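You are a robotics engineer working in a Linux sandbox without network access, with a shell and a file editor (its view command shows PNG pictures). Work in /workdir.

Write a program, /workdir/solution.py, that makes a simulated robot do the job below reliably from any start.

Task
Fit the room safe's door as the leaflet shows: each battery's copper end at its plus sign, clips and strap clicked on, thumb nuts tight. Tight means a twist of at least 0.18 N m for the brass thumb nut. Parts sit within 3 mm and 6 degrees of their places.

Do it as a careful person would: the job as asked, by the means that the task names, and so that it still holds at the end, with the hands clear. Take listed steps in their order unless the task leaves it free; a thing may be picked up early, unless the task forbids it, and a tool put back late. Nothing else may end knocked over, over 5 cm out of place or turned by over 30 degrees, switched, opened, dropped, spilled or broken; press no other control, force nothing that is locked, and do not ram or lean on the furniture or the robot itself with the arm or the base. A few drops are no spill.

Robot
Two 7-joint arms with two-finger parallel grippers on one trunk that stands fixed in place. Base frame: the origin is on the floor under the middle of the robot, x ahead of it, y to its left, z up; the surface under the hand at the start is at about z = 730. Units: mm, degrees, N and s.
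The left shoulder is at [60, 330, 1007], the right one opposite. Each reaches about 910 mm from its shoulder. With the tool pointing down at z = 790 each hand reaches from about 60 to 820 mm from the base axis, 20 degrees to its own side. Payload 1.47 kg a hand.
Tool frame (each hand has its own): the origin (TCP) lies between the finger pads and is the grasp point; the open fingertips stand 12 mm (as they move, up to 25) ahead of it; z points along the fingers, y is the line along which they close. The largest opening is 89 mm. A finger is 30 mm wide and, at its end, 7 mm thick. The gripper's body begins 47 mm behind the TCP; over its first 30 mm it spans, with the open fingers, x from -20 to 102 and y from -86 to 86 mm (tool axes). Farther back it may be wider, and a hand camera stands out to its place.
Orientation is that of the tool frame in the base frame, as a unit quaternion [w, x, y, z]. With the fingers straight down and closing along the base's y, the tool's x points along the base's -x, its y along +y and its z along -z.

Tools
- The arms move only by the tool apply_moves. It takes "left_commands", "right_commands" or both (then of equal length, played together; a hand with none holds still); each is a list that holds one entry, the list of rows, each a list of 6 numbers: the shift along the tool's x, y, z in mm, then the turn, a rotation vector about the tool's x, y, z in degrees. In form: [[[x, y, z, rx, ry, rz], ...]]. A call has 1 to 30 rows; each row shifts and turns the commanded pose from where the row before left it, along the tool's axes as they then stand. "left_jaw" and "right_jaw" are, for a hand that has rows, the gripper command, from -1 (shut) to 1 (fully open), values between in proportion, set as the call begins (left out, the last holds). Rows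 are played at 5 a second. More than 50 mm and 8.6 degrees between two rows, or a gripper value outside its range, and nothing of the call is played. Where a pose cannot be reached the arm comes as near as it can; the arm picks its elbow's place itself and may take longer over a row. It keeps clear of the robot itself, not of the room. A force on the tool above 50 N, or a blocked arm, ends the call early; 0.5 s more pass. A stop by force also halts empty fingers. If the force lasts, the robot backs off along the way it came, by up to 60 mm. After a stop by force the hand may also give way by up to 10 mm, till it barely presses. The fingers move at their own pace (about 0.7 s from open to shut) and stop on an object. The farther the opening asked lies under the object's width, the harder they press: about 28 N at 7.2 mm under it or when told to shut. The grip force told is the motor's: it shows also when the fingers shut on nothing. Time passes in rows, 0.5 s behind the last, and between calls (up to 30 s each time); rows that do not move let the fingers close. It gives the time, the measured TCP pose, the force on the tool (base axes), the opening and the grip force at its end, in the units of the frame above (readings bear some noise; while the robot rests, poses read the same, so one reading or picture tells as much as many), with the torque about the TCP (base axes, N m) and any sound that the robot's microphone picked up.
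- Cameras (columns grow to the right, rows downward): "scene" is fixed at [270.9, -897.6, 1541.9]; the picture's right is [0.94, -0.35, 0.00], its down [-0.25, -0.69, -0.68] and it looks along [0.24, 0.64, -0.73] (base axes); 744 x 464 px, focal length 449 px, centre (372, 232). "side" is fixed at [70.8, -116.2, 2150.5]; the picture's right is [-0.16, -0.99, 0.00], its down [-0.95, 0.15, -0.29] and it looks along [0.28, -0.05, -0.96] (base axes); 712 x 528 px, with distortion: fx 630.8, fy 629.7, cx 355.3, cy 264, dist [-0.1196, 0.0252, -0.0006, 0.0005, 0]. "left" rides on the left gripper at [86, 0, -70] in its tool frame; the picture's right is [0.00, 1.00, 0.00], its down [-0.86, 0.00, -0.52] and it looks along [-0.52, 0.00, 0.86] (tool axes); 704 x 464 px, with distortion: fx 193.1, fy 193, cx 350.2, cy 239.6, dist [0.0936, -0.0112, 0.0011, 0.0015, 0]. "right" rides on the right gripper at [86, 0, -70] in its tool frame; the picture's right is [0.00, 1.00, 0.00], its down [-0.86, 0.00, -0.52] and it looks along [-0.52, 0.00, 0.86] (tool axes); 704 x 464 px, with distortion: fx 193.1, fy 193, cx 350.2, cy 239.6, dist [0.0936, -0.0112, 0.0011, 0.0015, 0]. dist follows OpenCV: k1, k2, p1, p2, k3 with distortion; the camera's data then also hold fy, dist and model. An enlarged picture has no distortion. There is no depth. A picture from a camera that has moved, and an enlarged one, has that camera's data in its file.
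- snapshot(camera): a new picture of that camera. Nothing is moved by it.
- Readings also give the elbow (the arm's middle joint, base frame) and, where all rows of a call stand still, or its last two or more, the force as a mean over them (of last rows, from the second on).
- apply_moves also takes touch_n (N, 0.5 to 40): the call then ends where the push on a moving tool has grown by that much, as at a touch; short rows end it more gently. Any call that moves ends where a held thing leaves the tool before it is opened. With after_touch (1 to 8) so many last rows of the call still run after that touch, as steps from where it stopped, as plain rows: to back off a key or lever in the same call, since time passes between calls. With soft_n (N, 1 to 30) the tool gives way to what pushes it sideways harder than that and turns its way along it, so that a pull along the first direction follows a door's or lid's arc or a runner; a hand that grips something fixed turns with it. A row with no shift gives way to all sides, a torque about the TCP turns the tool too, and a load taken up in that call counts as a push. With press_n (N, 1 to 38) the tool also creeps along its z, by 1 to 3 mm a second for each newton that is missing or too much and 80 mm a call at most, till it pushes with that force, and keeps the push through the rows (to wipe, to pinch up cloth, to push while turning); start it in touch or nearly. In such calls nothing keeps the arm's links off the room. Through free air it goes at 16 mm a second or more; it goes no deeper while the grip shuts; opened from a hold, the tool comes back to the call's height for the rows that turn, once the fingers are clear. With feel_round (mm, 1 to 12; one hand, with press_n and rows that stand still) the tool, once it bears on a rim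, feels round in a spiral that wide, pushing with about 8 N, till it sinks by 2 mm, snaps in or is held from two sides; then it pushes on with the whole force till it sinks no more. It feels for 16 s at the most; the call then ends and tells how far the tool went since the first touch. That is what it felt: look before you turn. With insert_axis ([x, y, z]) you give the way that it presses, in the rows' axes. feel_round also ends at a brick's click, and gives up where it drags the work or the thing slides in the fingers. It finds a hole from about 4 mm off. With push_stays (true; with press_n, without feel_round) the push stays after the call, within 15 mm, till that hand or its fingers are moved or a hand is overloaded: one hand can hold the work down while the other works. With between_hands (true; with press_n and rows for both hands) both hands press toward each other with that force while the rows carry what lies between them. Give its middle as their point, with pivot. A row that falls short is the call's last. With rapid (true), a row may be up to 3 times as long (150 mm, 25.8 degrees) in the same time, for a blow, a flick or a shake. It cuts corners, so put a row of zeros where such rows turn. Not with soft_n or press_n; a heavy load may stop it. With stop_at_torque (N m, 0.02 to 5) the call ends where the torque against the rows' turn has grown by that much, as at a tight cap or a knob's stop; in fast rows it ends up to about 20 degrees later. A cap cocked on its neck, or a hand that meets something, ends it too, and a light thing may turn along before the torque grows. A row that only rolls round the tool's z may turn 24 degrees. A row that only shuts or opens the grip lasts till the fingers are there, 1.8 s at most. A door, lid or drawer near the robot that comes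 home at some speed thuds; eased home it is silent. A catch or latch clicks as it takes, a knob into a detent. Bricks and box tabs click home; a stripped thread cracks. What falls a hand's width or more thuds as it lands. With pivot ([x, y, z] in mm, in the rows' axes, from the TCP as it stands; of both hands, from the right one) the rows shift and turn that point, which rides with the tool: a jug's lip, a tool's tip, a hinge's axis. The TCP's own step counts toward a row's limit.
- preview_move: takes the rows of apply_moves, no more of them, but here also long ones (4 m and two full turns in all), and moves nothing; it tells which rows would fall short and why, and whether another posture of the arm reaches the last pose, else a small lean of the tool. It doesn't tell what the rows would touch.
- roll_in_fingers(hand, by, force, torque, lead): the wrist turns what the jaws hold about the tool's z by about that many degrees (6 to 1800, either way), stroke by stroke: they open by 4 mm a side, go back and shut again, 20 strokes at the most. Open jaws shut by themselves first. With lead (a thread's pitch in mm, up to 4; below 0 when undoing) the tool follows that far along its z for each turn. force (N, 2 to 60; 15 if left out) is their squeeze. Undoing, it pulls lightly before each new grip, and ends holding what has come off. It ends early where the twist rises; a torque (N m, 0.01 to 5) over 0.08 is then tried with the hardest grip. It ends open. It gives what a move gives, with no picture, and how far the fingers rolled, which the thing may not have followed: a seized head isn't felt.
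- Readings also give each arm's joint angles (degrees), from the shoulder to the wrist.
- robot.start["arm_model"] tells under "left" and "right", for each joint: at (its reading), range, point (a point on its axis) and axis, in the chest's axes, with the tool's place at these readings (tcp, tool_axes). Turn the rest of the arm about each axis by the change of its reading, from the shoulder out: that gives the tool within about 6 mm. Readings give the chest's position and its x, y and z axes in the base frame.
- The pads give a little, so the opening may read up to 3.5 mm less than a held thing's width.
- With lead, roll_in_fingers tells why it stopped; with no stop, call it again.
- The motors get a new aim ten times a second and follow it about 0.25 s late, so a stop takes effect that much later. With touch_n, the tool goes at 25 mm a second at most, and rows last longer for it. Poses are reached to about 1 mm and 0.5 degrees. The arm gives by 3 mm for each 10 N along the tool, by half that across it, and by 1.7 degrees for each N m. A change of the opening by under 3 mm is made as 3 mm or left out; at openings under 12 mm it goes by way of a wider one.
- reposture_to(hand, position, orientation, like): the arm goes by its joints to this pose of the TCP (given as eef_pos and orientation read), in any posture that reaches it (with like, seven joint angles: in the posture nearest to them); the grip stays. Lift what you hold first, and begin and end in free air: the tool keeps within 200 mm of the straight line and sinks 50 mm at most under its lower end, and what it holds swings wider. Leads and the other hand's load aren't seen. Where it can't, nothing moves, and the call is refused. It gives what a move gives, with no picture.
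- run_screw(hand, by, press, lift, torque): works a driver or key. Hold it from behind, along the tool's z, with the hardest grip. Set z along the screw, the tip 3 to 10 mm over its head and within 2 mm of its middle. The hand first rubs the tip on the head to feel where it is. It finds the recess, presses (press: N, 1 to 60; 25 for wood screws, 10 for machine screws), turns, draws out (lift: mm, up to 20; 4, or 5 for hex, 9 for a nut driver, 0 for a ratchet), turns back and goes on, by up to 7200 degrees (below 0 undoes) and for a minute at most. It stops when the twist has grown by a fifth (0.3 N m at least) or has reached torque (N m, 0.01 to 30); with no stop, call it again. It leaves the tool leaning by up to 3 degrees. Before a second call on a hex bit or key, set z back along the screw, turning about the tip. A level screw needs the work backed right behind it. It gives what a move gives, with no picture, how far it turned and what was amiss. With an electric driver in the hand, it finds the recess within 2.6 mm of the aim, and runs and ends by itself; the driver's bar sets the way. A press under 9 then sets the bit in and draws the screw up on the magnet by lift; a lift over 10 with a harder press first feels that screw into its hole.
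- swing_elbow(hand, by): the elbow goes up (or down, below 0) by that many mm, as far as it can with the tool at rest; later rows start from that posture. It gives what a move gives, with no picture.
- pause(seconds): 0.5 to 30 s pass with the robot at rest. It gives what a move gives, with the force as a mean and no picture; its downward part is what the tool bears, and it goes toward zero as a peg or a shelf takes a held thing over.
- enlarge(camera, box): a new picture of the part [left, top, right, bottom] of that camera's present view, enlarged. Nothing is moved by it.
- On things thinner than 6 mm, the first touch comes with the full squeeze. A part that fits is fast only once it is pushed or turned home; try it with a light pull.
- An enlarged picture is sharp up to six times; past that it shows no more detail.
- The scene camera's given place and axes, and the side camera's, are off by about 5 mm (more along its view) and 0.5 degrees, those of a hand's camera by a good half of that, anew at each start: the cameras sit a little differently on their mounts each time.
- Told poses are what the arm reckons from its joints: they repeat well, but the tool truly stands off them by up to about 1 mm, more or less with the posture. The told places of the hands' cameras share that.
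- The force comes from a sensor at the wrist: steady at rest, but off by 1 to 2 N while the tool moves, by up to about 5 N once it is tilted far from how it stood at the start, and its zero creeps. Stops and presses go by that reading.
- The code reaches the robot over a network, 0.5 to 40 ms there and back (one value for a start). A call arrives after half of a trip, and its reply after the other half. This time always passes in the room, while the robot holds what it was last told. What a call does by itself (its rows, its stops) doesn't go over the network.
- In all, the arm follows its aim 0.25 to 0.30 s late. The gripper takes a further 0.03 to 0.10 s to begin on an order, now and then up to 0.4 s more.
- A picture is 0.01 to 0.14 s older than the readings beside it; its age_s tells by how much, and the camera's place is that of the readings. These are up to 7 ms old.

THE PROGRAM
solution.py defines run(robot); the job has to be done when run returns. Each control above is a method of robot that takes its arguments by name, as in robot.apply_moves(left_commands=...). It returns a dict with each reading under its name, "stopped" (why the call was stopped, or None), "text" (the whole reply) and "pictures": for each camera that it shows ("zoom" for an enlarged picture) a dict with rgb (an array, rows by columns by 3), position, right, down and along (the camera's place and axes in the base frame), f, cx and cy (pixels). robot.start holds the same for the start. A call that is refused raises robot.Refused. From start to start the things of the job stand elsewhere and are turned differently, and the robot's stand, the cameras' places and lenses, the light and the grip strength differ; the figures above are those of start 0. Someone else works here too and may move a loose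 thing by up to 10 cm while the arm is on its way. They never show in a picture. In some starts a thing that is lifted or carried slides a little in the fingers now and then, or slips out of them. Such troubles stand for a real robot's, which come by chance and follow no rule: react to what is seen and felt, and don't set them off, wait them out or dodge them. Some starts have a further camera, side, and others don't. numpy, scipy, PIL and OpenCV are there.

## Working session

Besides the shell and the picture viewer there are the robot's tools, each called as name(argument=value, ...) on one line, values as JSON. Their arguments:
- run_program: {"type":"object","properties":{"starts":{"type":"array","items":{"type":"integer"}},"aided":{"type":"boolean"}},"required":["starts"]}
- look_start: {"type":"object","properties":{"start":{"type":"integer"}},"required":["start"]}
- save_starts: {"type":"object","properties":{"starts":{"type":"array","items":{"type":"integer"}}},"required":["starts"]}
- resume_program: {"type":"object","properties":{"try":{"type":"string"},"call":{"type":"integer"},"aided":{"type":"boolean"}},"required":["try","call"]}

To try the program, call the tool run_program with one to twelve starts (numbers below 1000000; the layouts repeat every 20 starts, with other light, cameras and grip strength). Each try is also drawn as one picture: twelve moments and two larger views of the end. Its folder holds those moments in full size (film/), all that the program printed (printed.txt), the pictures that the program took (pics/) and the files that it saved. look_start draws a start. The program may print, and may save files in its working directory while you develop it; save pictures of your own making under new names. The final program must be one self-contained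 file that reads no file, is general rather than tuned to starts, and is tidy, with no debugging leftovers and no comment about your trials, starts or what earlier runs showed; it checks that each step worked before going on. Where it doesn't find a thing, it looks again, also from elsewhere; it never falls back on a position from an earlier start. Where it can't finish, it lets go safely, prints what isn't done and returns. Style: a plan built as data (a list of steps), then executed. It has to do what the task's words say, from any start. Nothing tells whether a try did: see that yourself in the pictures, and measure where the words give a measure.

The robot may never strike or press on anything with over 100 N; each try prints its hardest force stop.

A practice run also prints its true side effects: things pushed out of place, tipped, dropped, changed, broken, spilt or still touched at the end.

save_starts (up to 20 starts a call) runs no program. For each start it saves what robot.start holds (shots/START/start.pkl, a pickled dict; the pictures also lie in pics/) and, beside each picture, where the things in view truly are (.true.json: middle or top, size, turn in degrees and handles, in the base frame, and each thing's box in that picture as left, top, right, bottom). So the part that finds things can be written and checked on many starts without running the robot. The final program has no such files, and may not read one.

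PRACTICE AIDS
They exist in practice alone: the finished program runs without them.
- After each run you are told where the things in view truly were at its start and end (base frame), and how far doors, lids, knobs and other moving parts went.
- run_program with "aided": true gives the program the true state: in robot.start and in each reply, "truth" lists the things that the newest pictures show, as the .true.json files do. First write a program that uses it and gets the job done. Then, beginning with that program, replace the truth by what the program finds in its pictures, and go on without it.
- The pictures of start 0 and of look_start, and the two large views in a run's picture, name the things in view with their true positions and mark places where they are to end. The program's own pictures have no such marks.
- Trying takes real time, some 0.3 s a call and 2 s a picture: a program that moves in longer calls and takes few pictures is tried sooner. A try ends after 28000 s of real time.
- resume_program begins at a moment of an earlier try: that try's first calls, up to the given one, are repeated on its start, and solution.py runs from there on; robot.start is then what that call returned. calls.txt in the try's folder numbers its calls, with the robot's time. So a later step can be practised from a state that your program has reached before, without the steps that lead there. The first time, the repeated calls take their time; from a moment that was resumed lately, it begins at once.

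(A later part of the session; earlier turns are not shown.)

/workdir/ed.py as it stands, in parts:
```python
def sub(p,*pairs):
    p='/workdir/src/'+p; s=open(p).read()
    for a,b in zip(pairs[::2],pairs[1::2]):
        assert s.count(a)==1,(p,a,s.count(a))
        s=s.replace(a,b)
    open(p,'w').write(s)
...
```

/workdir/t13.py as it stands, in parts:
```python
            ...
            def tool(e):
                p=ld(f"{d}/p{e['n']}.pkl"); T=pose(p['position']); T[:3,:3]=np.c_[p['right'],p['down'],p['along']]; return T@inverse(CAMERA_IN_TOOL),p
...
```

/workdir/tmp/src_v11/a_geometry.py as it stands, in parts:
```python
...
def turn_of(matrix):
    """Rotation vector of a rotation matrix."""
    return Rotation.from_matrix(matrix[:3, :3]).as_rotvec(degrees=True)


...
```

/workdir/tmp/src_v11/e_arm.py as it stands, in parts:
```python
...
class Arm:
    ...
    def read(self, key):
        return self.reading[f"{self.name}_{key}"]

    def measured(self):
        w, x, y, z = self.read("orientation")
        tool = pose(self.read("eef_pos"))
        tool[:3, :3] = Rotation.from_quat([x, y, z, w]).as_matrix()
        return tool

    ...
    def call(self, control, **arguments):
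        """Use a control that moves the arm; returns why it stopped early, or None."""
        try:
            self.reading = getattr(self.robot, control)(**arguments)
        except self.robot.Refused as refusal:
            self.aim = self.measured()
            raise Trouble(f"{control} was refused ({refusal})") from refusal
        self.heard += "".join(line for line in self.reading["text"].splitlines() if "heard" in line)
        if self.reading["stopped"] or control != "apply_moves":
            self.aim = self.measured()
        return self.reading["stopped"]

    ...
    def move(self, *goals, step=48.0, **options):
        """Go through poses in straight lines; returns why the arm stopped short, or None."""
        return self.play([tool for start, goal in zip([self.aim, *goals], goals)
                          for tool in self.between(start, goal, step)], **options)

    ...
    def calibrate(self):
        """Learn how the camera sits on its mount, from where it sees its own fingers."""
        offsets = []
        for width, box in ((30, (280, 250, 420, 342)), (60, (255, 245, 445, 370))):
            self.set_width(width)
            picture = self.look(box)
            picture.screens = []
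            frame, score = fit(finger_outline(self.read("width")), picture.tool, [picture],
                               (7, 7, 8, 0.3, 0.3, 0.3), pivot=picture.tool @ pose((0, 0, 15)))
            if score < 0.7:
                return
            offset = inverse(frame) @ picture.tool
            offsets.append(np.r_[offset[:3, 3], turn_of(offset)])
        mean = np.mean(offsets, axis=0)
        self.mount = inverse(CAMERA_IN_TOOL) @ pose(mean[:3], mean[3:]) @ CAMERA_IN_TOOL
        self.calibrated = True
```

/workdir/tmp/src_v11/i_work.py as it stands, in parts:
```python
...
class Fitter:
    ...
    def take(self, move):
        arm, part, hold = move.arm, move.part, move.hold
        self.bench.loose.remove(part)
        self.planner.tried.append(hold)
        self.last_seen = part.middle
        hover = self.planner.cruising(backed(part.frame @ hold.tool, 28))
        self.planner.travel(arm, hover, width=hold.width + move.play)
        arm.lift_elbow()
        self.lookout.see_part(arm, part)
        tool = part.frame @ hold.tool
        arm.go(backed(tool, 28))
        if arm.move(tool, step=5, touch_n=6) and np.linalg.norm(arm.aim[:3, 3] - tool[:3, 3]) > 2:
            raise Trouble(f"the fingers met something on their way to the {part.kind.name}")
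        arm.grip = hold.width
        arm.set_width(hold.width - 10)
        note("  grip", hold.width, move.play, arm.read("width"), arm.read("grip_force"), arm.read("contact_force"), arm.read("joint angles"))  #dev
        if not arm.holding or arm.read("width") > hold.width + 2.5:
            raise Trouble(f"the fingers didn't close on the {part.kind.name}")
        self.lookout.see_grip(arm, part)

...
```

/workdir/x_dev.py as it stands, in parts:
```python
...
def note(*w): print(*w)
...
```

View /workdir/tmp/m.png

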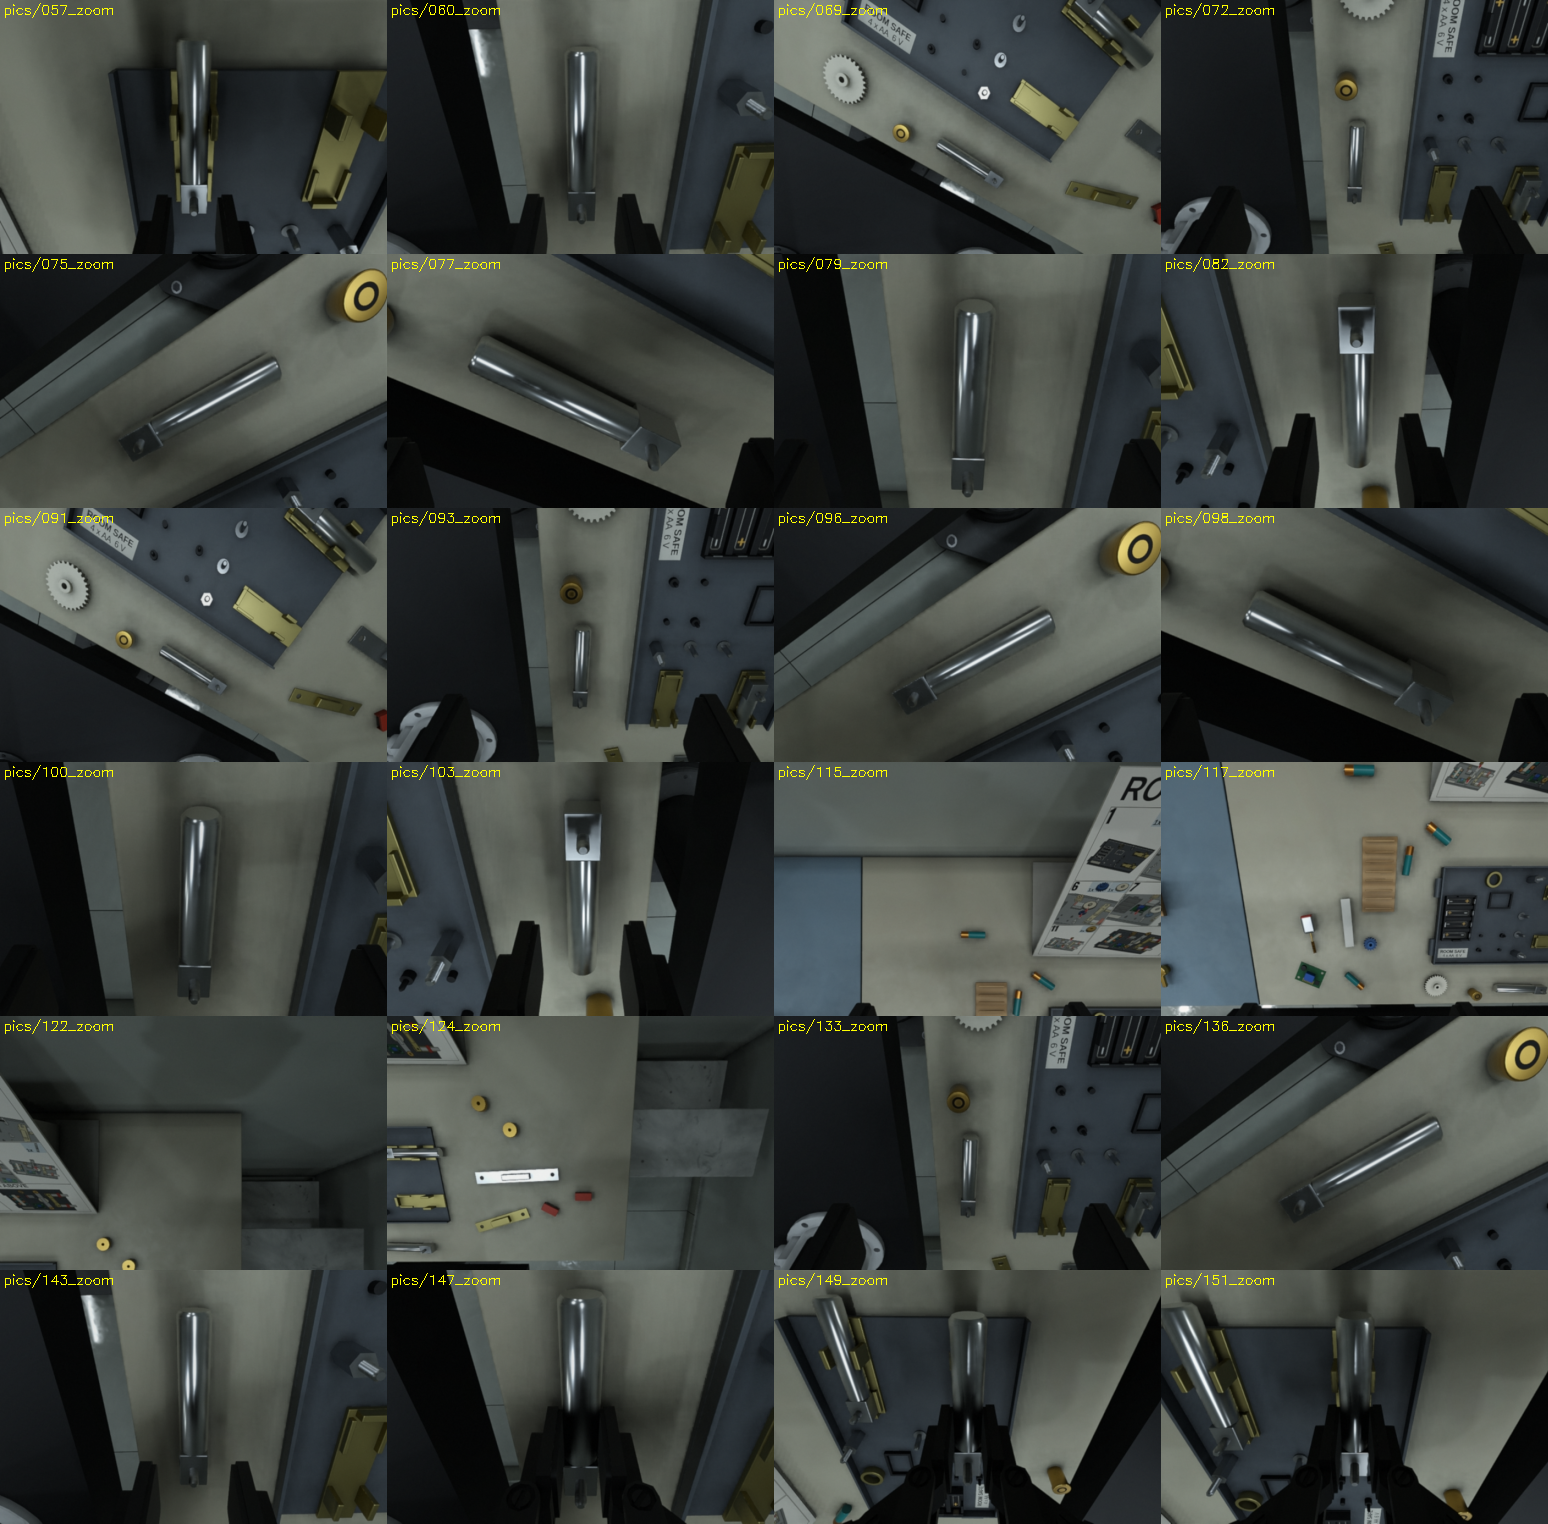

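```bash
cd /workdir && python - <<'E'
from ed import *
sub('i_work.py',
'''        note("  grip", hold.width, move.play, arm.read("width"), arm.read("grip_force"), arm.read("contact_force"), arm.read("joint angles"))  #dev
''','''        note("  grip", hold.width, move.play, arm.read("width"), arm.read("grip_force"), arm.read("contact_force"), arm.read("joint angles"), arm.measured()[:3, 3] - tool[:3, 3], tool[:3, 3])  #dev
''')
sub('e_arm.py',
'''        self.heard += ''','''        with open("replies.txt", "a") as file: file.write(f"{control} {str(arguments)[-300:]}\\n{self.reading['text']}\\n\\n")  #dev
        self.heard += ''',
'''            if score < 0.7:
                return
''','''            note("  calib", self.name, score, (inverse(frame) @ picture.tool)[:3, 3], turn_of(inverse(frame) @ picture.tool))  #dev
            if score < 0.7:
                return
''')
E
python build.py x_dev.py; python -c "import solution"
```

```text
(no output)
```

run_program(starts=[80,86,60,62,63,67])

```text
start 80: the program ran to its end; ended at 1201 s after 553 calls; force stops 0; side effects: none; picture: runs/027_start80/film.png
truly, at the start (base frame, mm): safe door middle [603.0, -200.0, 750.0], turned 95.0 degrees; locking bar middle [407.0, -270.0, 745.0], turned -63.0 degrees; locking bar middle [434.0, -426.0, 745.0], turned 65.0 degrees; yoke middle [809.0, -483.0, 738.0], turned -15.0 degrees; large gear middle [415.0, 87.0, 738.0], turned -26.0 degrees; small gear middle [510.0, 1.0, 738.0], turned 5.0 degrees; worm motor middle [435.0, 175.0, 740.0], turned -50.0 degrees; circuit board middle [524.0, 225.0, 739.0], turned 68.0 degrees; key barrel middle [452.0, -67.0, 743.0], turned 34.0 degrees; double-a battery middle [604.0, 15.0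, 743.0], turned -87.0 degrees; double-a battery middle [637.0, 17.0, 743.0], turned -87.0 degrees; double-a battery middle [508.0, 101.0, 737.0], turned -3.0 degrees; double-a battery middle [745.0, 127.0, 737.0], turned -19.0 degrees; gear bridge middle [587.0, -561.0, 738.0], turned 67.0 degrees; guide clip middle [436.0, -540.0, 737.0], turned 1.0 degrees; guide clip middle [523.0, -659.0, 737.0], turned -106.0 degrees
truly, at the end (base frame, mm): safe door middle [600.0, -201.0, 750.0], turned 95.0 degrees; locking bar middle [542.0, -87.0, 754.0], turned 94.0 degrees; locking bar middle [638.0, -78.0, 754.0], turned 94.0 degrees; yoke middle [593.0, -125.0, 765.0], turned 95.0 degrees; large gear middle [594.0, -176.0, 745.0], turned -77.0 degrees; small gear middle [631.0, -173.0, 745.0], turned -27.0 degrees; worm motor middle [567.0, -207.0, 745.0], turned 95.0 degrees; circuit board middle [653.0, -224.0, 750.0], turned 95.0 degrees; key barrel middle [532.0, -253.0, 748.0], turned 8.0 degrees; double-a battery middle [598.0, -306.0, 744.0], turned -85.0 degrees; double-a battery middle [620.0, -303.0, 744.0], turned 95.0 degrees; double-a battery middle [576.0, -308.0, 744.0], turned 95.0 degrees; double-a battery middle [642.0, -301.0, 744.0], turned -85.0 degrees; gear bridge middle [597.0, -175.0, 765.0], turned 95.0 degrees; guide clip middle [542.0, -77.0, 755.0], turned 95.0 degrees; guide clip middle [637.0, -69.0, 755.0], turned 95.0 degrees
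The safe's door is fitted.

start 86: the program ran to its end; ended at 758 s after 347 calls; force stops 0; side effects: none; picture: runs/027_start86/film.png
truly, at the start (base frame, mm): safe door middle [393.0, -159.0, 750.0], turned -90.0 degrees; locking bar middle [238.0, -215.0, 745.0], turned 88.0 degrees; locking bar middle [547.0, -524.0, 745.0], turned -79.0 degrees; yoke middle [300.0, -428.0, 738.0], turned -163.0 degrees; large gear middle [247.0, -29.0, 738.0], turned 110.0 degrees; small gear middle [342.0, 118.0, 738.0], turned -16.0 degrees; worm motor middle [364.0, 239.0, 740.0], turned -171.0 degrees; circuit board middle [272.0, 248.0, 739.0], turned -115.0 degrees; key barrel middle [229.0, -114.0, 743.0], turned -126.0 degrees; double-a battery middle [259.0, 151.0, 737.0], turned -134.0 degrees; double-a battery middle [499.0, 51.0, 737.0], turned -7.0 degrees; double-a battery middle [635.0, 141.0, 737.0], turned 89.0 degrees; double-a battery middle [543.0, -1.0, 737.0], turned 55.0 degrees; gear bridge middle [395.0, -469.0, 738.0], turned 2.0 degrees; guide clip middle [326.0, -534.0, 737.0], turned -28.0 degrees; guide clip middle [353.0, -604.0, 737.0], turned 179.0 degrees
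truly, at the end (base frame, mm): safe door middle [393.0, -160.0, 750.0], turned -90.0 degrees; locking bar middle [344.0, -278.0, 754.0], turned -90.0 degrees; locking bar middle [441.0, -278.0, 754.0], turned -90.0 degrees; yoke middle [393.0, -237.0, 765.0], turned -90.0 degrees; large gear middle [396.0, -185.0, 745.0], turned 73.0 degrees; small gear middle [359.0, -185.0, 745.0], turned -44.0 degrees; worm motor middle [427.0, -156.0, 745.0], turned -90.0 degrees; circuit board middle [342.0, -131.0, 750.0], turned -90.0 degrees; key barrel middle [465.0, -114.0, 748.0], turned -150.0 degrees; double-a battery middle [426.0, -55.0, 744.0], turned -90.0 degrees; double-a battery middle [360.0, -56.0, 744.0], turned 89.0 degrees; double-a battery middle [403.0, -56.0, 744.0], turned 90.0 degrees; double-a battery middle [381.0, -55.0, 744.0], turned -90.0 degrees; gear bridge middle [392.0, -185.0, 765.0], turned 90.0 degrees; guide clip middle [440.0, -289.0, 755.0], turned 90.0 degrees; guide clip middle [344.0, -288.0, 755.0], turned -90.0 degrees
The safe's door is fitted.

start 60: the program ran to its end; ended at 837 s after 375 calls; force stops 0; side effects: none; picture: runs/027_start60/film.png
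truly, at the start (base frame, mm): safe door middle [603.0, -200.0, 750.0], turned 95.0 degrees; locking bar middle [407.0, -270.0, 745.0], turned -63.0 degrees; locking bar middle [434.0, -426.0, 745.0], turned 65.0 degrees; yoke middle [809.0, -483.0, 738.0], turned -15.0 degrees; large gear middle [415.0, 87.0, 738.0], turned -26.0 degrees; small gear middle [510.0, 1.0, 738.0], turned 5.0 degrees; worm motor middle [435.0, 175.0, 740.0], turned -50.0 degrees; circuit board middle [524.0, 225.0, 739.0], turned 68.0 degrees; key barrel middle [452.0, -67.0, 743.0], turned 34.0 degrees; double-a battery middle [604.0, 15.0, 743.0], turned -87.0 degrees; double-a battery middle [637.0, 17.0, 743.0], turned -87.0 degrees; double-a battery middle [508.0, 101.0, 737.0], turned -3.0 degrees; double-a battery middle [745.0, 127.0, 737.0], turned -19.0 degrees; gear bridge middle [587.0, -561.0, 738.0], turned 67.0 degrees; guide clip middle [436.0, -540.0, 737.0], turned 1.0 degrees; guide clip middle [523.0, -659.0, 737.0], turned -106.0 degrees
truly, at the end (base frame, mm): safe door middle [603.0, -200.0, 750.0], turned 95.0 degrees; locking bar middle [545.0, -86.0, 754.0], turned 95.0 degrees; locking bar middle [641.0, -78.0, 754.0], turned 95.0 degrees; yoke middle [597.0, -123.0, 765.0], turned 94.0 degrees; large gear middle [596.0, -175.0, 745.0], turned -77.0 degrees; small gear middle [634.0, -172.0, 745.0], turned -3.0 degrees; worm motor middle [570.0, -206.0, 745.0], turned 95.0 degrees; circuit board middle [655.0, -225.0, 750.0], turned 95.0 degrees; key barrel middle [535.0, -253.0, 748.0], turned 10.0 degrees; double-a battery middle [601.0, -305.0, 744.0], turned -85.0 degrees; double-a battery middle [622.0, -304.0, 744.0], turned 95.0 degrees; double-a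 battery middle [578.0, -307.0, 744.0], turned 95.0 degrees; double-a battery middle [644.0, -301.0, 744.0], turned -85.0 degrees; gear bridge middle [601.0, -176.0, 765.0], turned 95.0 degrees; guide clip middle [544.0, -76.0, 755.0], turned 95.0 degrees; guide clip middle [640.0, -68.0, 755.0], turned 95.0 degrees
The safe's door is fitted.

start 62: the program ran to its end; ended at 1500 s after 618 calls; force stops 0; side effects: none; picture: runs/027_start62/film.png
truly, at the start (base frame, mm): safe door middle [468.0, -217.0, 750.0], turned -99.0 degrees; locking bar middle [477.0, -497.0, 745.0], turned -70.0 degrees; locking bar middle [411.0, -502.0, 745.0], turned -107.0 degrees; yoke middle [735.0, -559.0, 738.0], turned 151.0 degrees; large gear middle [368.0, 243.0, 738.0], turned 5.0 degrees; small gear middle [372.0, -8.0, 738.0], turned 152.0 degrees; worm motor middle [668.0, -118.0, 740.0], turned 82.0 degrees; circuit board middle [451.0, 211.0, 739.0], turned 13.0 degrees; key barrel middle [395.0, 86.0, 743.0], turned -55.0 degrees; double-a battery middle [561.0, 118.0, 737.0], turned -163.0 degrees; double-a battery middle [449.0, 32.0, 737.0], turned 0.0 degrees; double-a battery middle [589.0, 53.0, 743.0], turned -90.0 degrees; double-a battery middle [631.0, -35.0, 737.0], turned 8.0 degrees; gear bridge middle [537.0, -533.0, 738.0], turned -3.0 degrees; guide clip middle [339.0, -564.0, 737.0], turned -174.0 degrees; guide clip middle [449.0, -598.0, 737.0], turned 49.0 degrees
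truly, at the end (base frame, mm): safe door middle [468.0, -217.0, 750.0], turned -99.0 degrees; locking bar middle [498.0, -341.0, 754.0], turned -99.0 degrees; locking bar middle [403.0, -326.0, 754.0], turned -99.0 degrees; yoke middle [457.0, -294.0, 765.0], turned 81.0 degrees; large gear middle [468.0, -242.0, 745.0], turned -39.0 degrees; small gear middle [432.0, -237.0, 745.0], turned 115.0 degrees; worm motor middle [502.0, -219.0, 745.0], turned -99.0 degrees; circuit board middle [423.0, -181.0, 750.0], turned -99.0 degrees; key barrel middle [546.0, -182.0, 748.0], turned -99.0 degrees; double-a battery middle [473.0, -111.0, 744.0], turned -99.0 degrees; double-a battery middle [516.0, -118.0, 744.0], turned -99.0 degrees; double-a battery middle [452.0, -108.0, 744.0], turned 81.0 degrees; double-a battery middle [494.0, -115.0, 744.0], turned 81.0 degrees; gear bridge middle [465.0, -242.0, 765.0], turned 81.0 degrees; guide clip middle [496.0, -351.0, 755.0], turned -99.0 degrees; guide clip middle [401.0, -336.0, 755.0], turned 82.0 degrees
The safe's door is fitted.

start 63: the program ran to its end; ended at 1799 s after 698 calls; force stops 1, the hardest at 78 N; side effects: none; picture: runs/027_start63/film.png
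truly, at the start (base frame, mm): safe door middle [443.0, -259.0, 750.0], turned -90.0 degrees; locking bar middle [315.0, -515.0, 745.0], turned -64.0 degrees; locking bar middle [453.0, -740.0, 745.0], turned -70.0 degrees; yoke middle [444.0, -513.0, 738.0], turned 179.0 degrees; large gear middle [290.0, -128.0, 738.0], turned 75.0 degrees; small gear middle [573.0, -221.0, 738.0], turned 91.0 degrees; worm motor middle [292.0, -198.0, 740.0], turned -7.0 degrees; circuit board middle [392.0, 111.0, 739.0], turned -55.0 degrees; key barrel middle [395.0, -27.0, 743.0], turned -13.0 degrees; double-a battery middle [476.0, 9.0, 743.0], turned -92.0 degrees; double-a battery middle [509.0, 8.0, 743.0], turned -92.0 degrees; double-a battery middle [592.0, -78.0, 737.0], turned 63.0 degrees; double-a battery middle [645.0, 25.0, 737.0], turned -105.0 degrees; gear bridge middle [623.0, -676.0, 738.0], turned 67.0 degrees; guide clip middle [292.0, -603.0, 737.0], turned 80.0 degrees; guide clip middle [354.0, -635.0, 737.0], turned 14.0 degrees
truly, at the end (base frame, mm): safe door middle [443.0, -260.0, 750.0], turned -90.0 degrees; locking bar middle [395.0, -378.0, 754.0], turned -90.0 degrees; locking bar middle [491.0, -379.0, 754.0], turned -90.0 degrees; yoke middle [443.0, -337.0, 765.0], turned -90.0 degrees; large gear middle [447.0, -285.0, 745.0], turned 48.0 degrees; small gear middle [410.0, -285.0, 745.0], turned 100.0 degrees; worm motor middle [477.0, -257.0, 745.0], turned -90.0 degrees; circuit board middle [394.0, -232.0, 750.0], turned -90.0 degrees; key barrel middle [515.0, -213.0, 748.0], turned -48.0 degrees; double-a battery middle [410.0, -154.0, 744.0], turned 90.0 degrees; double-a battery middle [454.0, -156.0, 744.0], turned 90.0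 degrees; double-a battery middle [433.0, -154.0, 744.0], turned -90.0 degrees; double-a battery middle [477.0, -155.0, 744.0], turned -90.0 degrees; gear bridge middle [444.0, -285.0, 765.0], turned 90.0 degrees; guide clip middle [491.0, -388.0, 755.0], turned 90.0 degrees; guide clip middle [395.0, -388.0, 755.0], turned -90.0 degrees
Not done: first thumb nut, second thumb nut

start 67: the program ran to its end; ended at 795 s after 363 calls; force stops 0; side effects: none; picture: runs/027_start67/film.png
truly, at the start (base frame, mm): safe door middle [440.0, -299.0, 750.0], turned 89.0 degrees; locking bar middle [363.0, -571.0, 745.0], turned -45.0 degrees; locking bar middle [319.0, -767.0, 745.0], turned -57.0 degrees; yoke middle [272.0, -412.0, 738.0], turned -5.0 degrees; large gear middle [342.0, -62.0, 738.0], turned -39.0 degrees; small gear middle [500.0, 110.0, 738.0], turned 113.0 degrees; worm motor middle [745.0, -15.0, 740.0], turned 50.0 degrees; circuit board middle [395.0, 67.0, 739.0], turned 27.0 degrees; key barrel middle [304.0, -280.0, 743.0], turned -101.0 degrees; double-a battery middle [409.0, -71.0, 737.0], turned 95.0 degrees; double-a battery middle [507.0, -24.0, 743.0], turned -101.0 degrees; double-a battery middle [502.0, -101.0, 737.0], turned -167.0 degrees; double-a battery middle [594.0, -105.0, 737.0], turned -1.0 degrees; gear bridge middle [443.0, -597.0, 738.0], turned 2.0 degrees; guide clip middle [283.0, -575.0, 737.0], turned -144.0 degrees; guide clip middle [545.0, -717.0, 737.0], turned 108.0 degrees
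truly, at the end (base frame, mm): safe door middle [440.0, -300.0, 750.0], turned 89.0 degrees; locking bar middle [490.0, -183.0, 754.0], turned 88.0 degrees; locking bar middle [395.0, -181.0, 754.0], turned 89.0 degrees; yoke middle [442.0, -223.0, 765.0], turned 89.0 degrees; large gear middle [436.0, -274.0, 745.0], turned -96.0 degrees; small gear middle [473.0, -276.0, 745.0], turned 63.0 degrees; worm motor middle [405.0, -303.0, 745.0], turned 89.0 degrees; circuit board middle [489.0, -330.0, 750.0], turned 89.0 degrees; key barrel middle [367.0, -345.0, 748.0], turned -103.0 degrees; double-a battery middle [405.0, -404.0, 744.0], turned 89.0 degrees; double-a battery middle [448.0, -405.0, 744.0], turned 88.0 degrees; double-a battery middle [426.0, -404.0, 744.0], turned -91.0 degrees; double-a battery middle [470.0, -406.0, 744.0], turned -92.0 degrees; gear bridge middle [440.0, -275.0, 765.0], turned 88.0 degrees; guide clip middle [490.0, -173.0, 755.0], turned -91.0 degrees; guide clip middle [394.0, -170.0, 755.0], turned -91.0 degrees
The safe's door is fitted.
```

```bash
cd /workdir; python rep.py 027 63 | cut -c1-260; grep -n -i "force on\|stopped in" runs/027_start63/replies.txt | grep -v -i "touch" | cut -c1-250 | head
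```

```text
== runs/027_start63
   first locking bar 9.8    calib left 0.9790322559721333 [-5.18  3.52  2.36] [ 0.01  0.   -0.03]
   first locking bar 9.8    calib left 0.9717727178046779 [-5.01  3.54  2.12] [ 0.01  0.   -0.02]
   first locking bar 9.8    calib right 0.9860019140383776 [-2.89 -0.87  2.78] [-0.03  0.01  0.04]
   first locking bar 9.8    calib right 0.9700209965676436 [-2.78 -0.88  2.61] [-0.05  0.01  0.06]
   circuit board 230.4      down [ 0.65 -0.15  6.84] [0.3, 0.3, -0.4]
   circuit board 230.4      again0 [ 0.65 -0.15  0.74] [-1.7, 4.1, 6.7]
   battery 4 319.6          down [-0.2  -1.09  5.57] [0.3, 0.2, 0.2]
   battery 4 319.6          again0 [ 0.2  -0.59  5.27] [-0.6, 1.2, 6.9]
   battery 4 319.6          again1 [ 0.51 -0.09  5.07] [0.3, -0.2, 0.3]
   battery 4 319.6          again1 [0.31 0.21 4.87] [-0.4, 2.2, 8.0]
   battery 4 319.6          again2 [-0.4   0.91 -0.43] [0.4, -0.5, -0.1]
   first thumb nut 410.1    down [-0.18 -0.28  1.53] [-0.2, -0.2, 0.4]
   first thumb nut 410.1    first thumb nut: the thumb nut didn't get tight (the grip shut on nothing)
   first thumb nut 445.0    identify thumb nut [(0.39, array([ 521., -216.,  765.]), 18), (0.35, array([ 519., -221.,  768.]), 151), (0.33, array([ 523., -214.,  769.]), 171)]
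   first thumb nut 445.0    identify thumb nut [(0.23, array([ 520., -212.,  765.]), 177), (0.23, array([ 520., -212.,  769.]), 154), (0.22, array([ 520., -214.,  769.]), 151)]
   first thumb nut 445.0    identify thumb nut [(0.19, array([465.,  12., 742.]), 90), (0.19, array([465.,  22., 744.]), 91), (0.17, array([484.,  -9., 748.]), 136)]
   first thumb nut 445.0    identify thumb nut [(0.27, array([ 511., -209.,  765.]), 173), (0.21, array([ 508., -209.,  773.]), 140), (0.21, array([ 515., -207.,  770.]), 124)]
   first thumb nut 445.0    identify thumb nut [(0.28, array([ 477., -340.,  776.]), 90), (0.27, array([ 477., -343.,  774.]), 90), (0.25, array([ 478., -343.,  778.]), 74)]
   first thumb nut 445.0    identify thumb nut [(0.53, array([ 504., -310.,  745.]), 34), (0.29, array([ 508., -314.,  760.]), 101), (0.26, array([ 504., -308.,  750.]), 63)]
   first thumb nut 445.0    first thumb nut: there is no way to take the thumb nut
   first thumb nut 597.4    identify thumb nut [(0.37, array([ 520., -215.,  765.]), 20), (0.33, array([ 521., -211.,  765.]), 3), (0.31, array([ 519., -222.,  763.]), 18)]
   first thumb nut 597.4    identify thumb nut [(0.22, array([ 522., -211.,  772.]), 149), (0.21, array([ 519., -213.,  767.]), 22), (0.21, array([ 520., -211.,  769.]), 150)]
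   first thumb nut 597.4    identify thumb nut [(0.25, array([ 502., -337.,  772.]), 101), (0.24, array([ 506., -309.,  764.]), 147), (0.22, array([ 504., -338.,  772.]), 93)]
   first thumb nut 597.4    identify thumb nut [(0.19, array([477., -12., 744.]), 100), (0.18, array([476.,  -1., 746.]), 96), (0.17, array([474.,  -7., 752.]), 72)]
   first thumb nut 597.4    identify thumb nut [(0.29, array([ 513., -208.,  767.]), 161), (0.25, array([ 512., -206.,  771.]), 140), (0.22, array([ 511., -208.,  767.]), 178)]
   first thumb nut 597.4    identify thumb nut [(0.2, array([ 518., -215.,  770.]), 167), (0.19, array([ 518., -211.,  772.]), 146), (0.19, array([ 516., -214.,  769.]), 150)]
   first thumb nut 597.4    identify thumb nut [(0.53, array([ 503., -308.,  748.]), 143), (0.31, array([ 503., -309.,  746.]), 173), (0.26, array([ 504., -314.,  747.]), 90)]
   first thumb nut 597.4    identify thumb nut [(0.47, array([ 504., -308.,  749.]), 147), (0.47, array([ 504., -310.,  746.]), 32), (0.25, array([ 504., -306.,  752.]), 164)]
   first thumb nut 597.4    first thumb nut: there is no way to take the thumb nut
   first thumb nut 838.1    identify thumb nut [(0.36, array([ 503., -336.,  773.]), 91), (0.33, array([ 520., -222.,  763.]), 17), (0.31, array([ 519., -223.,  763.]), 0)]
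   first thumb nut 838.1    identify thumb nut [(0.52, array([ 504., -308.,  749.]), 145), (0.47, array([ 504., -310.,  746.]), 35), (0.33, array([ 504., -308.,  747.]), 25)]
   first thumb nut 838.1    first thumb nut: there is no way to take the thumb nut
   first thumb nut 916.8    identify thumb nut [(0.37, array([ 520., -215.,  765.]), 20), (0.34, array([ 517., -220.,  766.]), 180), (0.32, array([ 519., -220.,  769.]), 156)]
   first thumb nut 916.8    identify thumb nut [(0.24, array([ 520., -212.,  768.]), 154), (0.22, array([ 516., -215.,  769.]), 152), (0.21, array([ 520., -214.,  766.]), 33)]
   first thumb nut 916.8    first thumb nut: the left arm didn't get there (stopped in row 6 (left hand): the force on the tool passed its limit at 78 N (the readings are from after the stop); the commanded pose is now the measured one)
   first thumb nut 1039.3   identify thumb nut [(0.37, array([ 521., -215.,  765.]), 20), (0.33, array([ 503., -334.,  771.]), 90), (0.31, array([ 522., -211.,  765.]), 3)]
   first thumb nut 1039.3   identify thumb nut [(0.24, array([ 521., -212.,  766.]), 29), (0.22, array([ 520., -214.,  765.]), 20), (0.18, array([ 520., -214.,  764.]), 2)]
   first thumb nut 1039.3   identify thumb nut [(0.56, array([ 504., -308.,  749.]), 145), (0.22, array([ 507., -341.,  772.]), 78), (0.22, array([ 504., -339.,  774.]), 89)]
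   first thumb nut 1039.3   first thumb nut: there is no way to take the thumb nut
   first thumb nut 1099.2   identify thumb nut [(0.34, array([ 517., -219.,  765.]), 178), (0.34, array([ 521., -211.,  764.]), 2), (0.32, array([ 524., -210.,  774.]), 146)]
   first thumb nut 1099.2   identify thumb nut [(0.25, array([ 521., -213.,  767.]), 22), (0.24, array([ 519., -213.,  768.]), 148), (0.23, array([ 520., -212.,  766.]), 32)]
   first thumb nut 1099.2   identify thumb nut [(0.17, array([478., -11., 742.]), 79), (0.16, array([465.,  -3., 743.]), 90), (0.16, array([462.,   0., 746.]), 90)]
   first thumb nut 1099.2   identify thumb nut [(0.24, array([ 514., -209.,  765.]), 180), (0.24, array([ 516., -209.,  768.]), 157), (0.23, array([ 512., -207.,  766.]), 12)]
   first thumb nut 1099.2   identify thumb nut [(0.3, array([ 478., -342.,  779.]), 84), (0.3, array([ 477., -341.,  776.]), 88), (0.27, array([ 485., -367.,  767.]), 85)]
   first thumb nut 1099.2   identify thumb nut [(0.29, array([ 502., -333.,  774.]), 90), (0.28, array([ 505., -332.,  773.]), 93), (0.24, array([ 510., -325.,  770.]), 84)]
   first thumb nut 1099.2   identify thumb nut [(0.17, array([ 503., -353.,  758.]), 102), (0.16, array([ 504., -354.,  764.]), 101), (0.16, array([ 505., -362.,  767.]), 105)]
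   first thumb nut 1099.2   ferry right 25.2 60 14 67.8 [ 590.14 -413.91  730.52] 5.0 pick 30.0 put 55.0
   first thumb nut 1099.2   see thumb nut 0.16 [-0.56 -0.56 -0.7 ] [-0.2  -0.03 -0.04]
   first thumb nut 1099.2   first thumb nut: the thumb nut isn't where it was
   first thumb nut 1358.8   identify thumb nut [(0.37, array([ 519., -224.,  762.]), 30), (0.36, array([ 519., -227.,  768.]), 4), (0.35, array([ 517., -223.,  769.]), 171)]
   first thumb nut 1358.8   identify thumb nut [(0.25, array([ 521., -213.,  770.]), 154), (0.23, array([ 520., -213.,  768.]), 149), (0.23, array([ 521., -213.,  766.]), 24)]
   first thumb nut 1358.8   identify thumb nut [(0.26, array([ 513., -206.,  770.]), 142), (0.25, array([ 516., -209.,  767.]), 159), (0.24, array([ 513., -208.,  766.]), 28)]
   first thumb nut 1358.8   identify thumb nut [(0.52, array([ 503., -308.,  748.]), 142), (0.42, array([ 502., -307.,  749.]), 155), (0.3, array([ 477., -344.,  773.]), 93)]
   first thumb nut 1358.8   identify thumb nut [(0.47, array([ 504., -308.,  749.]), 144), (0.46, array([ 504., -310.,  746.]), 31), (0.37, array([ 504., -307.,  750.]), 154)]
   first thumb nut 1358.8   identify thumb nut [(0.28, array([ 505., -332.,  775.]), 93), (0.25, array([ 501., -332.,  775.]), 83), (0.22, array([ 502., -326.,  770.]), 88)]
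   first thumb nut 1358.8   first thumb nut: there is no way to take the thumb nut
   first thumb nut 1511.5   identify thumb nut [(0.36, array([ 502., -339.,  771.]), 90), (0.35, array([ 517., -219.,  765.]), 178), (0.32, array([ 517., -220.,  768.]), 177)]
   first thumb nut 1511.5   identify thumb nut [(0.26, array([ 503., -344.,  772.]), 99), (0.25, array([ 504., -338.,  768.]), 92), (0.22, array([ 499., -338.,  766.]), 111)]
   first thumb nut 1511.5   identify thumb nut [(0.23, array([ 521., -213.,  770.]), 155), (0.22, array([ 521., -213.,  769.]), 148), (0.22, array([ 515., -213.,  770.]), 134)]
   first thumb nut 1511.5   identify thumb nut [(0.19, array([466.,  16., 742.]), 92), (0.19, array([465.,  12., 741.]), 90), (0.18, array([461., -10., 742.]), 90)]
   first thumb nut 1511.5   identify thumb nut [(0.27, array([ 512., -206.,  771.]), 140), (0.23, array([ 511., -208.,  767.]), 180), (0.22, array([ 511., -208.,  763.]), 2)]
   first thumb nut 1511.5   identify thumb nut [(0.22, array([ 519., -210.,  772.]), 146), (0.2, array([ 520., -211.,  765.]), 17), (0.19, array([ 520., -215.,  770.]), 23)]
   first thumb nut 1511.5   identify thumb nut [(0.32, array([ 477., -345.,  774.]), 93), (0.31, array([ 477., -341.,  774.]), 87), (0.3, array([ 477., -341.,  777.]), 90)]
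   first thumb nut 1511.5   identify thumb nut [(0.27, array([ 499., -326.,  771.]), 89), (0.27, array([ 503., -326.,  771.]), 91), (0.27, array([ 502., -333.,  777.]), 86)]
   first thumb nut 1511.5   ferry right 25.2 60 9 70.6 [ 590.14 -413.91  730.52] 5.0 pick 29.0 put 55.0
   first thumb nut 1511.5   see thumb nut 0.2 [-0.57 -0.08 -0.91] [ 1.65 -0.11  0.04]
   first thumb nut 1511.5   first thumb nut: the thumb nut isn't where it was
   first thumb nut 1511.5   Not done: first thumb nut, second thumb nut
   first thumb nut 1511.5   MEM 280 MB cpu 936
652:stopped in row 14 (right hand): the force on the tool changed by as much as was asked; the commanded pose now lies on the row's line, as far along as the tool got
877:stopped in row 14 (right hand): the force on the tool changed by as much as was asked; the commanded pose now lies on the row's line, as far along as the tool got
1102:stopped in row 10 (right hand): the force on the tool changed by as much as was asked; the commanded pose now lies on the row's line, as far along as the tool got
1125:stopped in row 7 (right hand): the force on the tool changed by as much as was asked; the commanded pose now lies on the row's line, as far along as the tool got
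1148:stopped in row 9 (right hand): the force on the tool changed by as much as was asked; the commanded pose now lies on the row's line, as far along as the tool got
1172:stopped in row 10 (right hand): the force on the tool changed by as much as was asked; the commanded pose now lies on the row's line, as far along as the tool got
1195:stopped in row 3 (right hand): the force on the tool changed by as much as was asked; the commanded pose now lies on the row's line, as far along as the tool got
1420:stopped in row 9 (right hand): the force on the tool changed by as much as was asked; the commanded pose now lies on the row's line, as far along as the tool got
1443:stopped in row 6 (right hand): the force on the tool changed by as much as was asked; the commanded pose now lies on the row's line, as far along as the tool got
1467:stopped in row 8 (right hand): the force on the tool changed by as much as was asked; the commanded pose now lies on the row's line, as far along as the tool got
```

View /workdir/runs/027_start63/film.png

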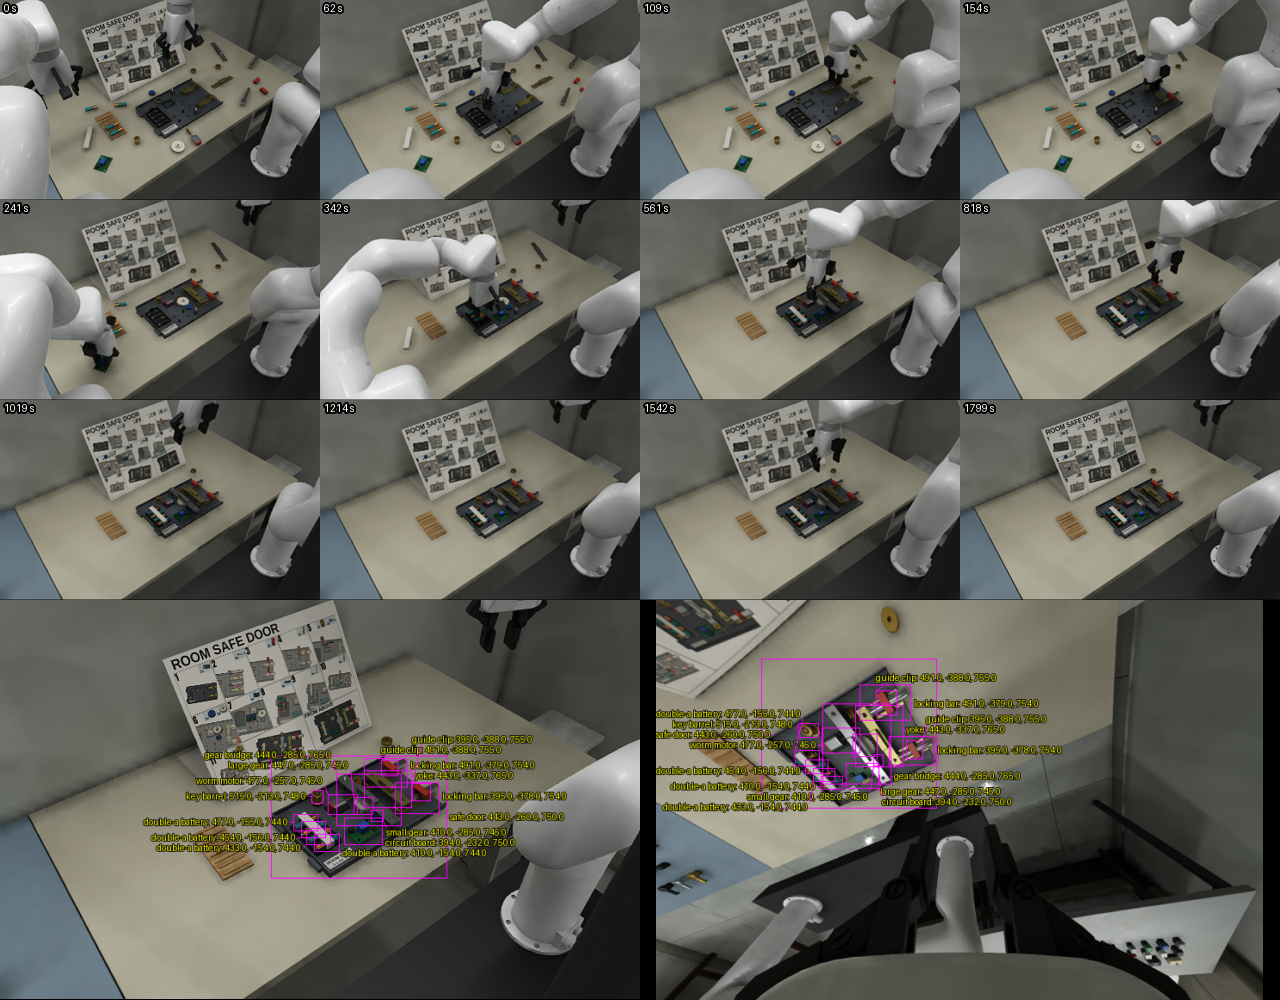

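```bash
cd /workdir && grep -n "passed its limit" runs/027_start63/replies.txt; n=$(grep -n "passed its limit" runs/027_start63/replies.txt | head -1 | cut -d: -f1); sed -n "$((n-75)),$((n+50))p" runs/027_start63/replies.txt | grep -v "^right_\|^chest\|^$" | cut -c1-400
```

```text
7317:stopped in row 6 (left hand): the force on the tool passed its limit at 78 N (the readings are from after the stop); the commanded pose is now the measured one
right joints allow a turn about the tool's z of: [180.0, -250.0]
apply_moves 9061, -1.2429951785656113], [14.576883435083914, 13.910004202395697, 29.953103412460223, -0.0028473691118011024, 0.01110754112958518, -1.2429952780384963], [14.265917787227636, 14.22139084028143, 29.956598336330785, -0.002604635411171087, 0.011161416166413321, -1.242995327774954]]], 'left_jaw': 1.0}
time: 1035.2
left_eef_pos: [437.0, 457.9, 967.3]
left_orientation: [-0.001, 0.965, 0.261, 0.002]
left_contact_force: [0.4, 0.1, -0.1]
left_wrist_torque: [0.0, 0.05, 0.03]
left_width: 88.9
left_grip_force: 0.0
left_joint angles: [7.9, -15.2, -24.7, 131.3, -7.2, 62.4, 17.4]
left_elbow: [33.1, 356.2, 1302.1]
left joints allow a turn about the tool's z of: [240.0, -160.0]
apply_moves .03585991630586543], [-0.08126147923803728, 0.11072369468712395, 36.22055637583617, -0.006851569547637723, -0.03348191676955846, 0.03585994182290864], [-0.06002730936313583, 0.1064365628862447, 36.22061064255979, -0.0068306100722501425, -0.033486185313206435, 0.03585995458143867]]], 'left_jaw': 1.0}
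time: 1037.2
left_eef_pos: [437.4, 456.5, 858.0]
left_orientation: [-0.001, 0.966, 0.259, 0.0]
left_contact_force: [0.4, 0.3, -0.3]
left_wrist_torque: [-0.02, 0.06, 0.03]
left_width: 88.9
left_grip_force: 0.0
left_joint angles: [7.9, -4.4, -26.4, 141.0, -3.1, 43.0, 14.0]
left_elbow: [87.0, 349.9, 1302.9]
left joints allow a turn about the tool's z of: [190.0, -160.0]
apply_moves 5958525, 7.500891136190248], [7.822558636969745, -3.1557380847390277, 4.496862532745126, -0.005816931033311154, -0.0003943247989492849, 7.50089128617243], [7.343665551322886, -4.150360579315475, 4.496438864111042, -0.005622771664168079, -0.0011187571030220561, 7.5008913611635295]]], 'left_jaw': 1.0}
time: 1039.3
left_eef_pos: [454.9, 466.3, 838.2]
left_orientation: [-0.01, 1.0, -0.003, -0.009]
left_contact_force: [-2.7, -0.9, 1.3]
left_wrist_torque: [0.09, 0.05, 0.17]
left_width: 89.7
left_grip_force: 0.0
left_joint angles: [8.1, 2.7, -26.5, 137.4, -0.4, 40.9, -18.4]
left_elbow: [122.8, 345.1, 1298.1]
left joints allow a turn about the tool's z of: [150.0, -190.0]
stops so far: 1, the hardest at 78 N
stopped in row 6 (left hand): the force on the tool passed its limit at 78 N (the readings are from after the stop); the commanded pose is now the measured one
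apply_moves , -1.5181332077046822e-17], [-0.7746268209039044, -0.8555208510381362, -42.88447315010137, -3.340700963122057e-16, -5.742990586509896e-17, 3.4649473427735845e-17], [-0.7746268209038476, -0.8555208510380794, -42.8844731501016, -1.3532140191066383e-16, -5.742990586509896e-17, 8.006705420517773e-18]]]}
time: 1040.5
left_eef_pos: [453.8, 467.0, 968.3]
left_orientation: [-0.004, 1.0, -0.007, -0.009]
left_contact_force: [0.9, -0.1, -0.3]
left_wrist_torque: [0.04, 0.14, 0.03]
left_width: 88.9
left_grip_force: 0.1
left_joint angles: [7.5, -10.3, -24.9, 126.6, -5.7, 63.6, -15.2]
left_elbow: [57.0, 352.9, 1304.2]
left joints allow a turn about the tool's z of: [160.0, -190.0]
stops so far: 1, the hardest at 78 N
apply_moves 41464, 0.19825723687410635, -6.381097499493541], [-22.72111939567816, -8.507591110537021, -29.59248767682834, -0.2595393910734373, 0.2223724895932366, -6.381540205174527], [-21.527329615794542, -10.839838474257135, -29.722309490767202, -0.2307122707430133, 0.24648899707114102, -6.381761561853989]]]}
time: 1041.8
left_eef_pos: [359.3, 481.5, 1087.7]
left_orientation: [0.002, 0.977, 0.214, -0.001]
left_contact_force: [0.6, 0.0, -0.2]
left_wrist_torque: [0.03, 0.08, 0.03]
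left_width: 88.9
left_grip_force: 0.1
left_joint angles: [-0.4, -29.6, -19.7, 122.8, -9.3, 85.5, 7.7]
left_elbow: [-42.0, 347.1, 1286.1]
left joints allow a turn about the tool's z of: [250.0, -180.0]
stops so far: 1, the hardest at 78 N
apply_moves 964, -4.9966475506361085], [15.551900149552239, -37.6141027730643, 24.015515064922056, -0.028433690686098342, -0.006774203162056407, -4.996650110870536], [18.77224775289386, -36.12840388328328, 23.995175278961824, -0.028695564305761482, -0.004258706942864248, -4.996651390987902]]], 'right_jaw': 1.0}
time: 1043.4
left_eef_pos: [359.6, 481.4, 1087.5]
```

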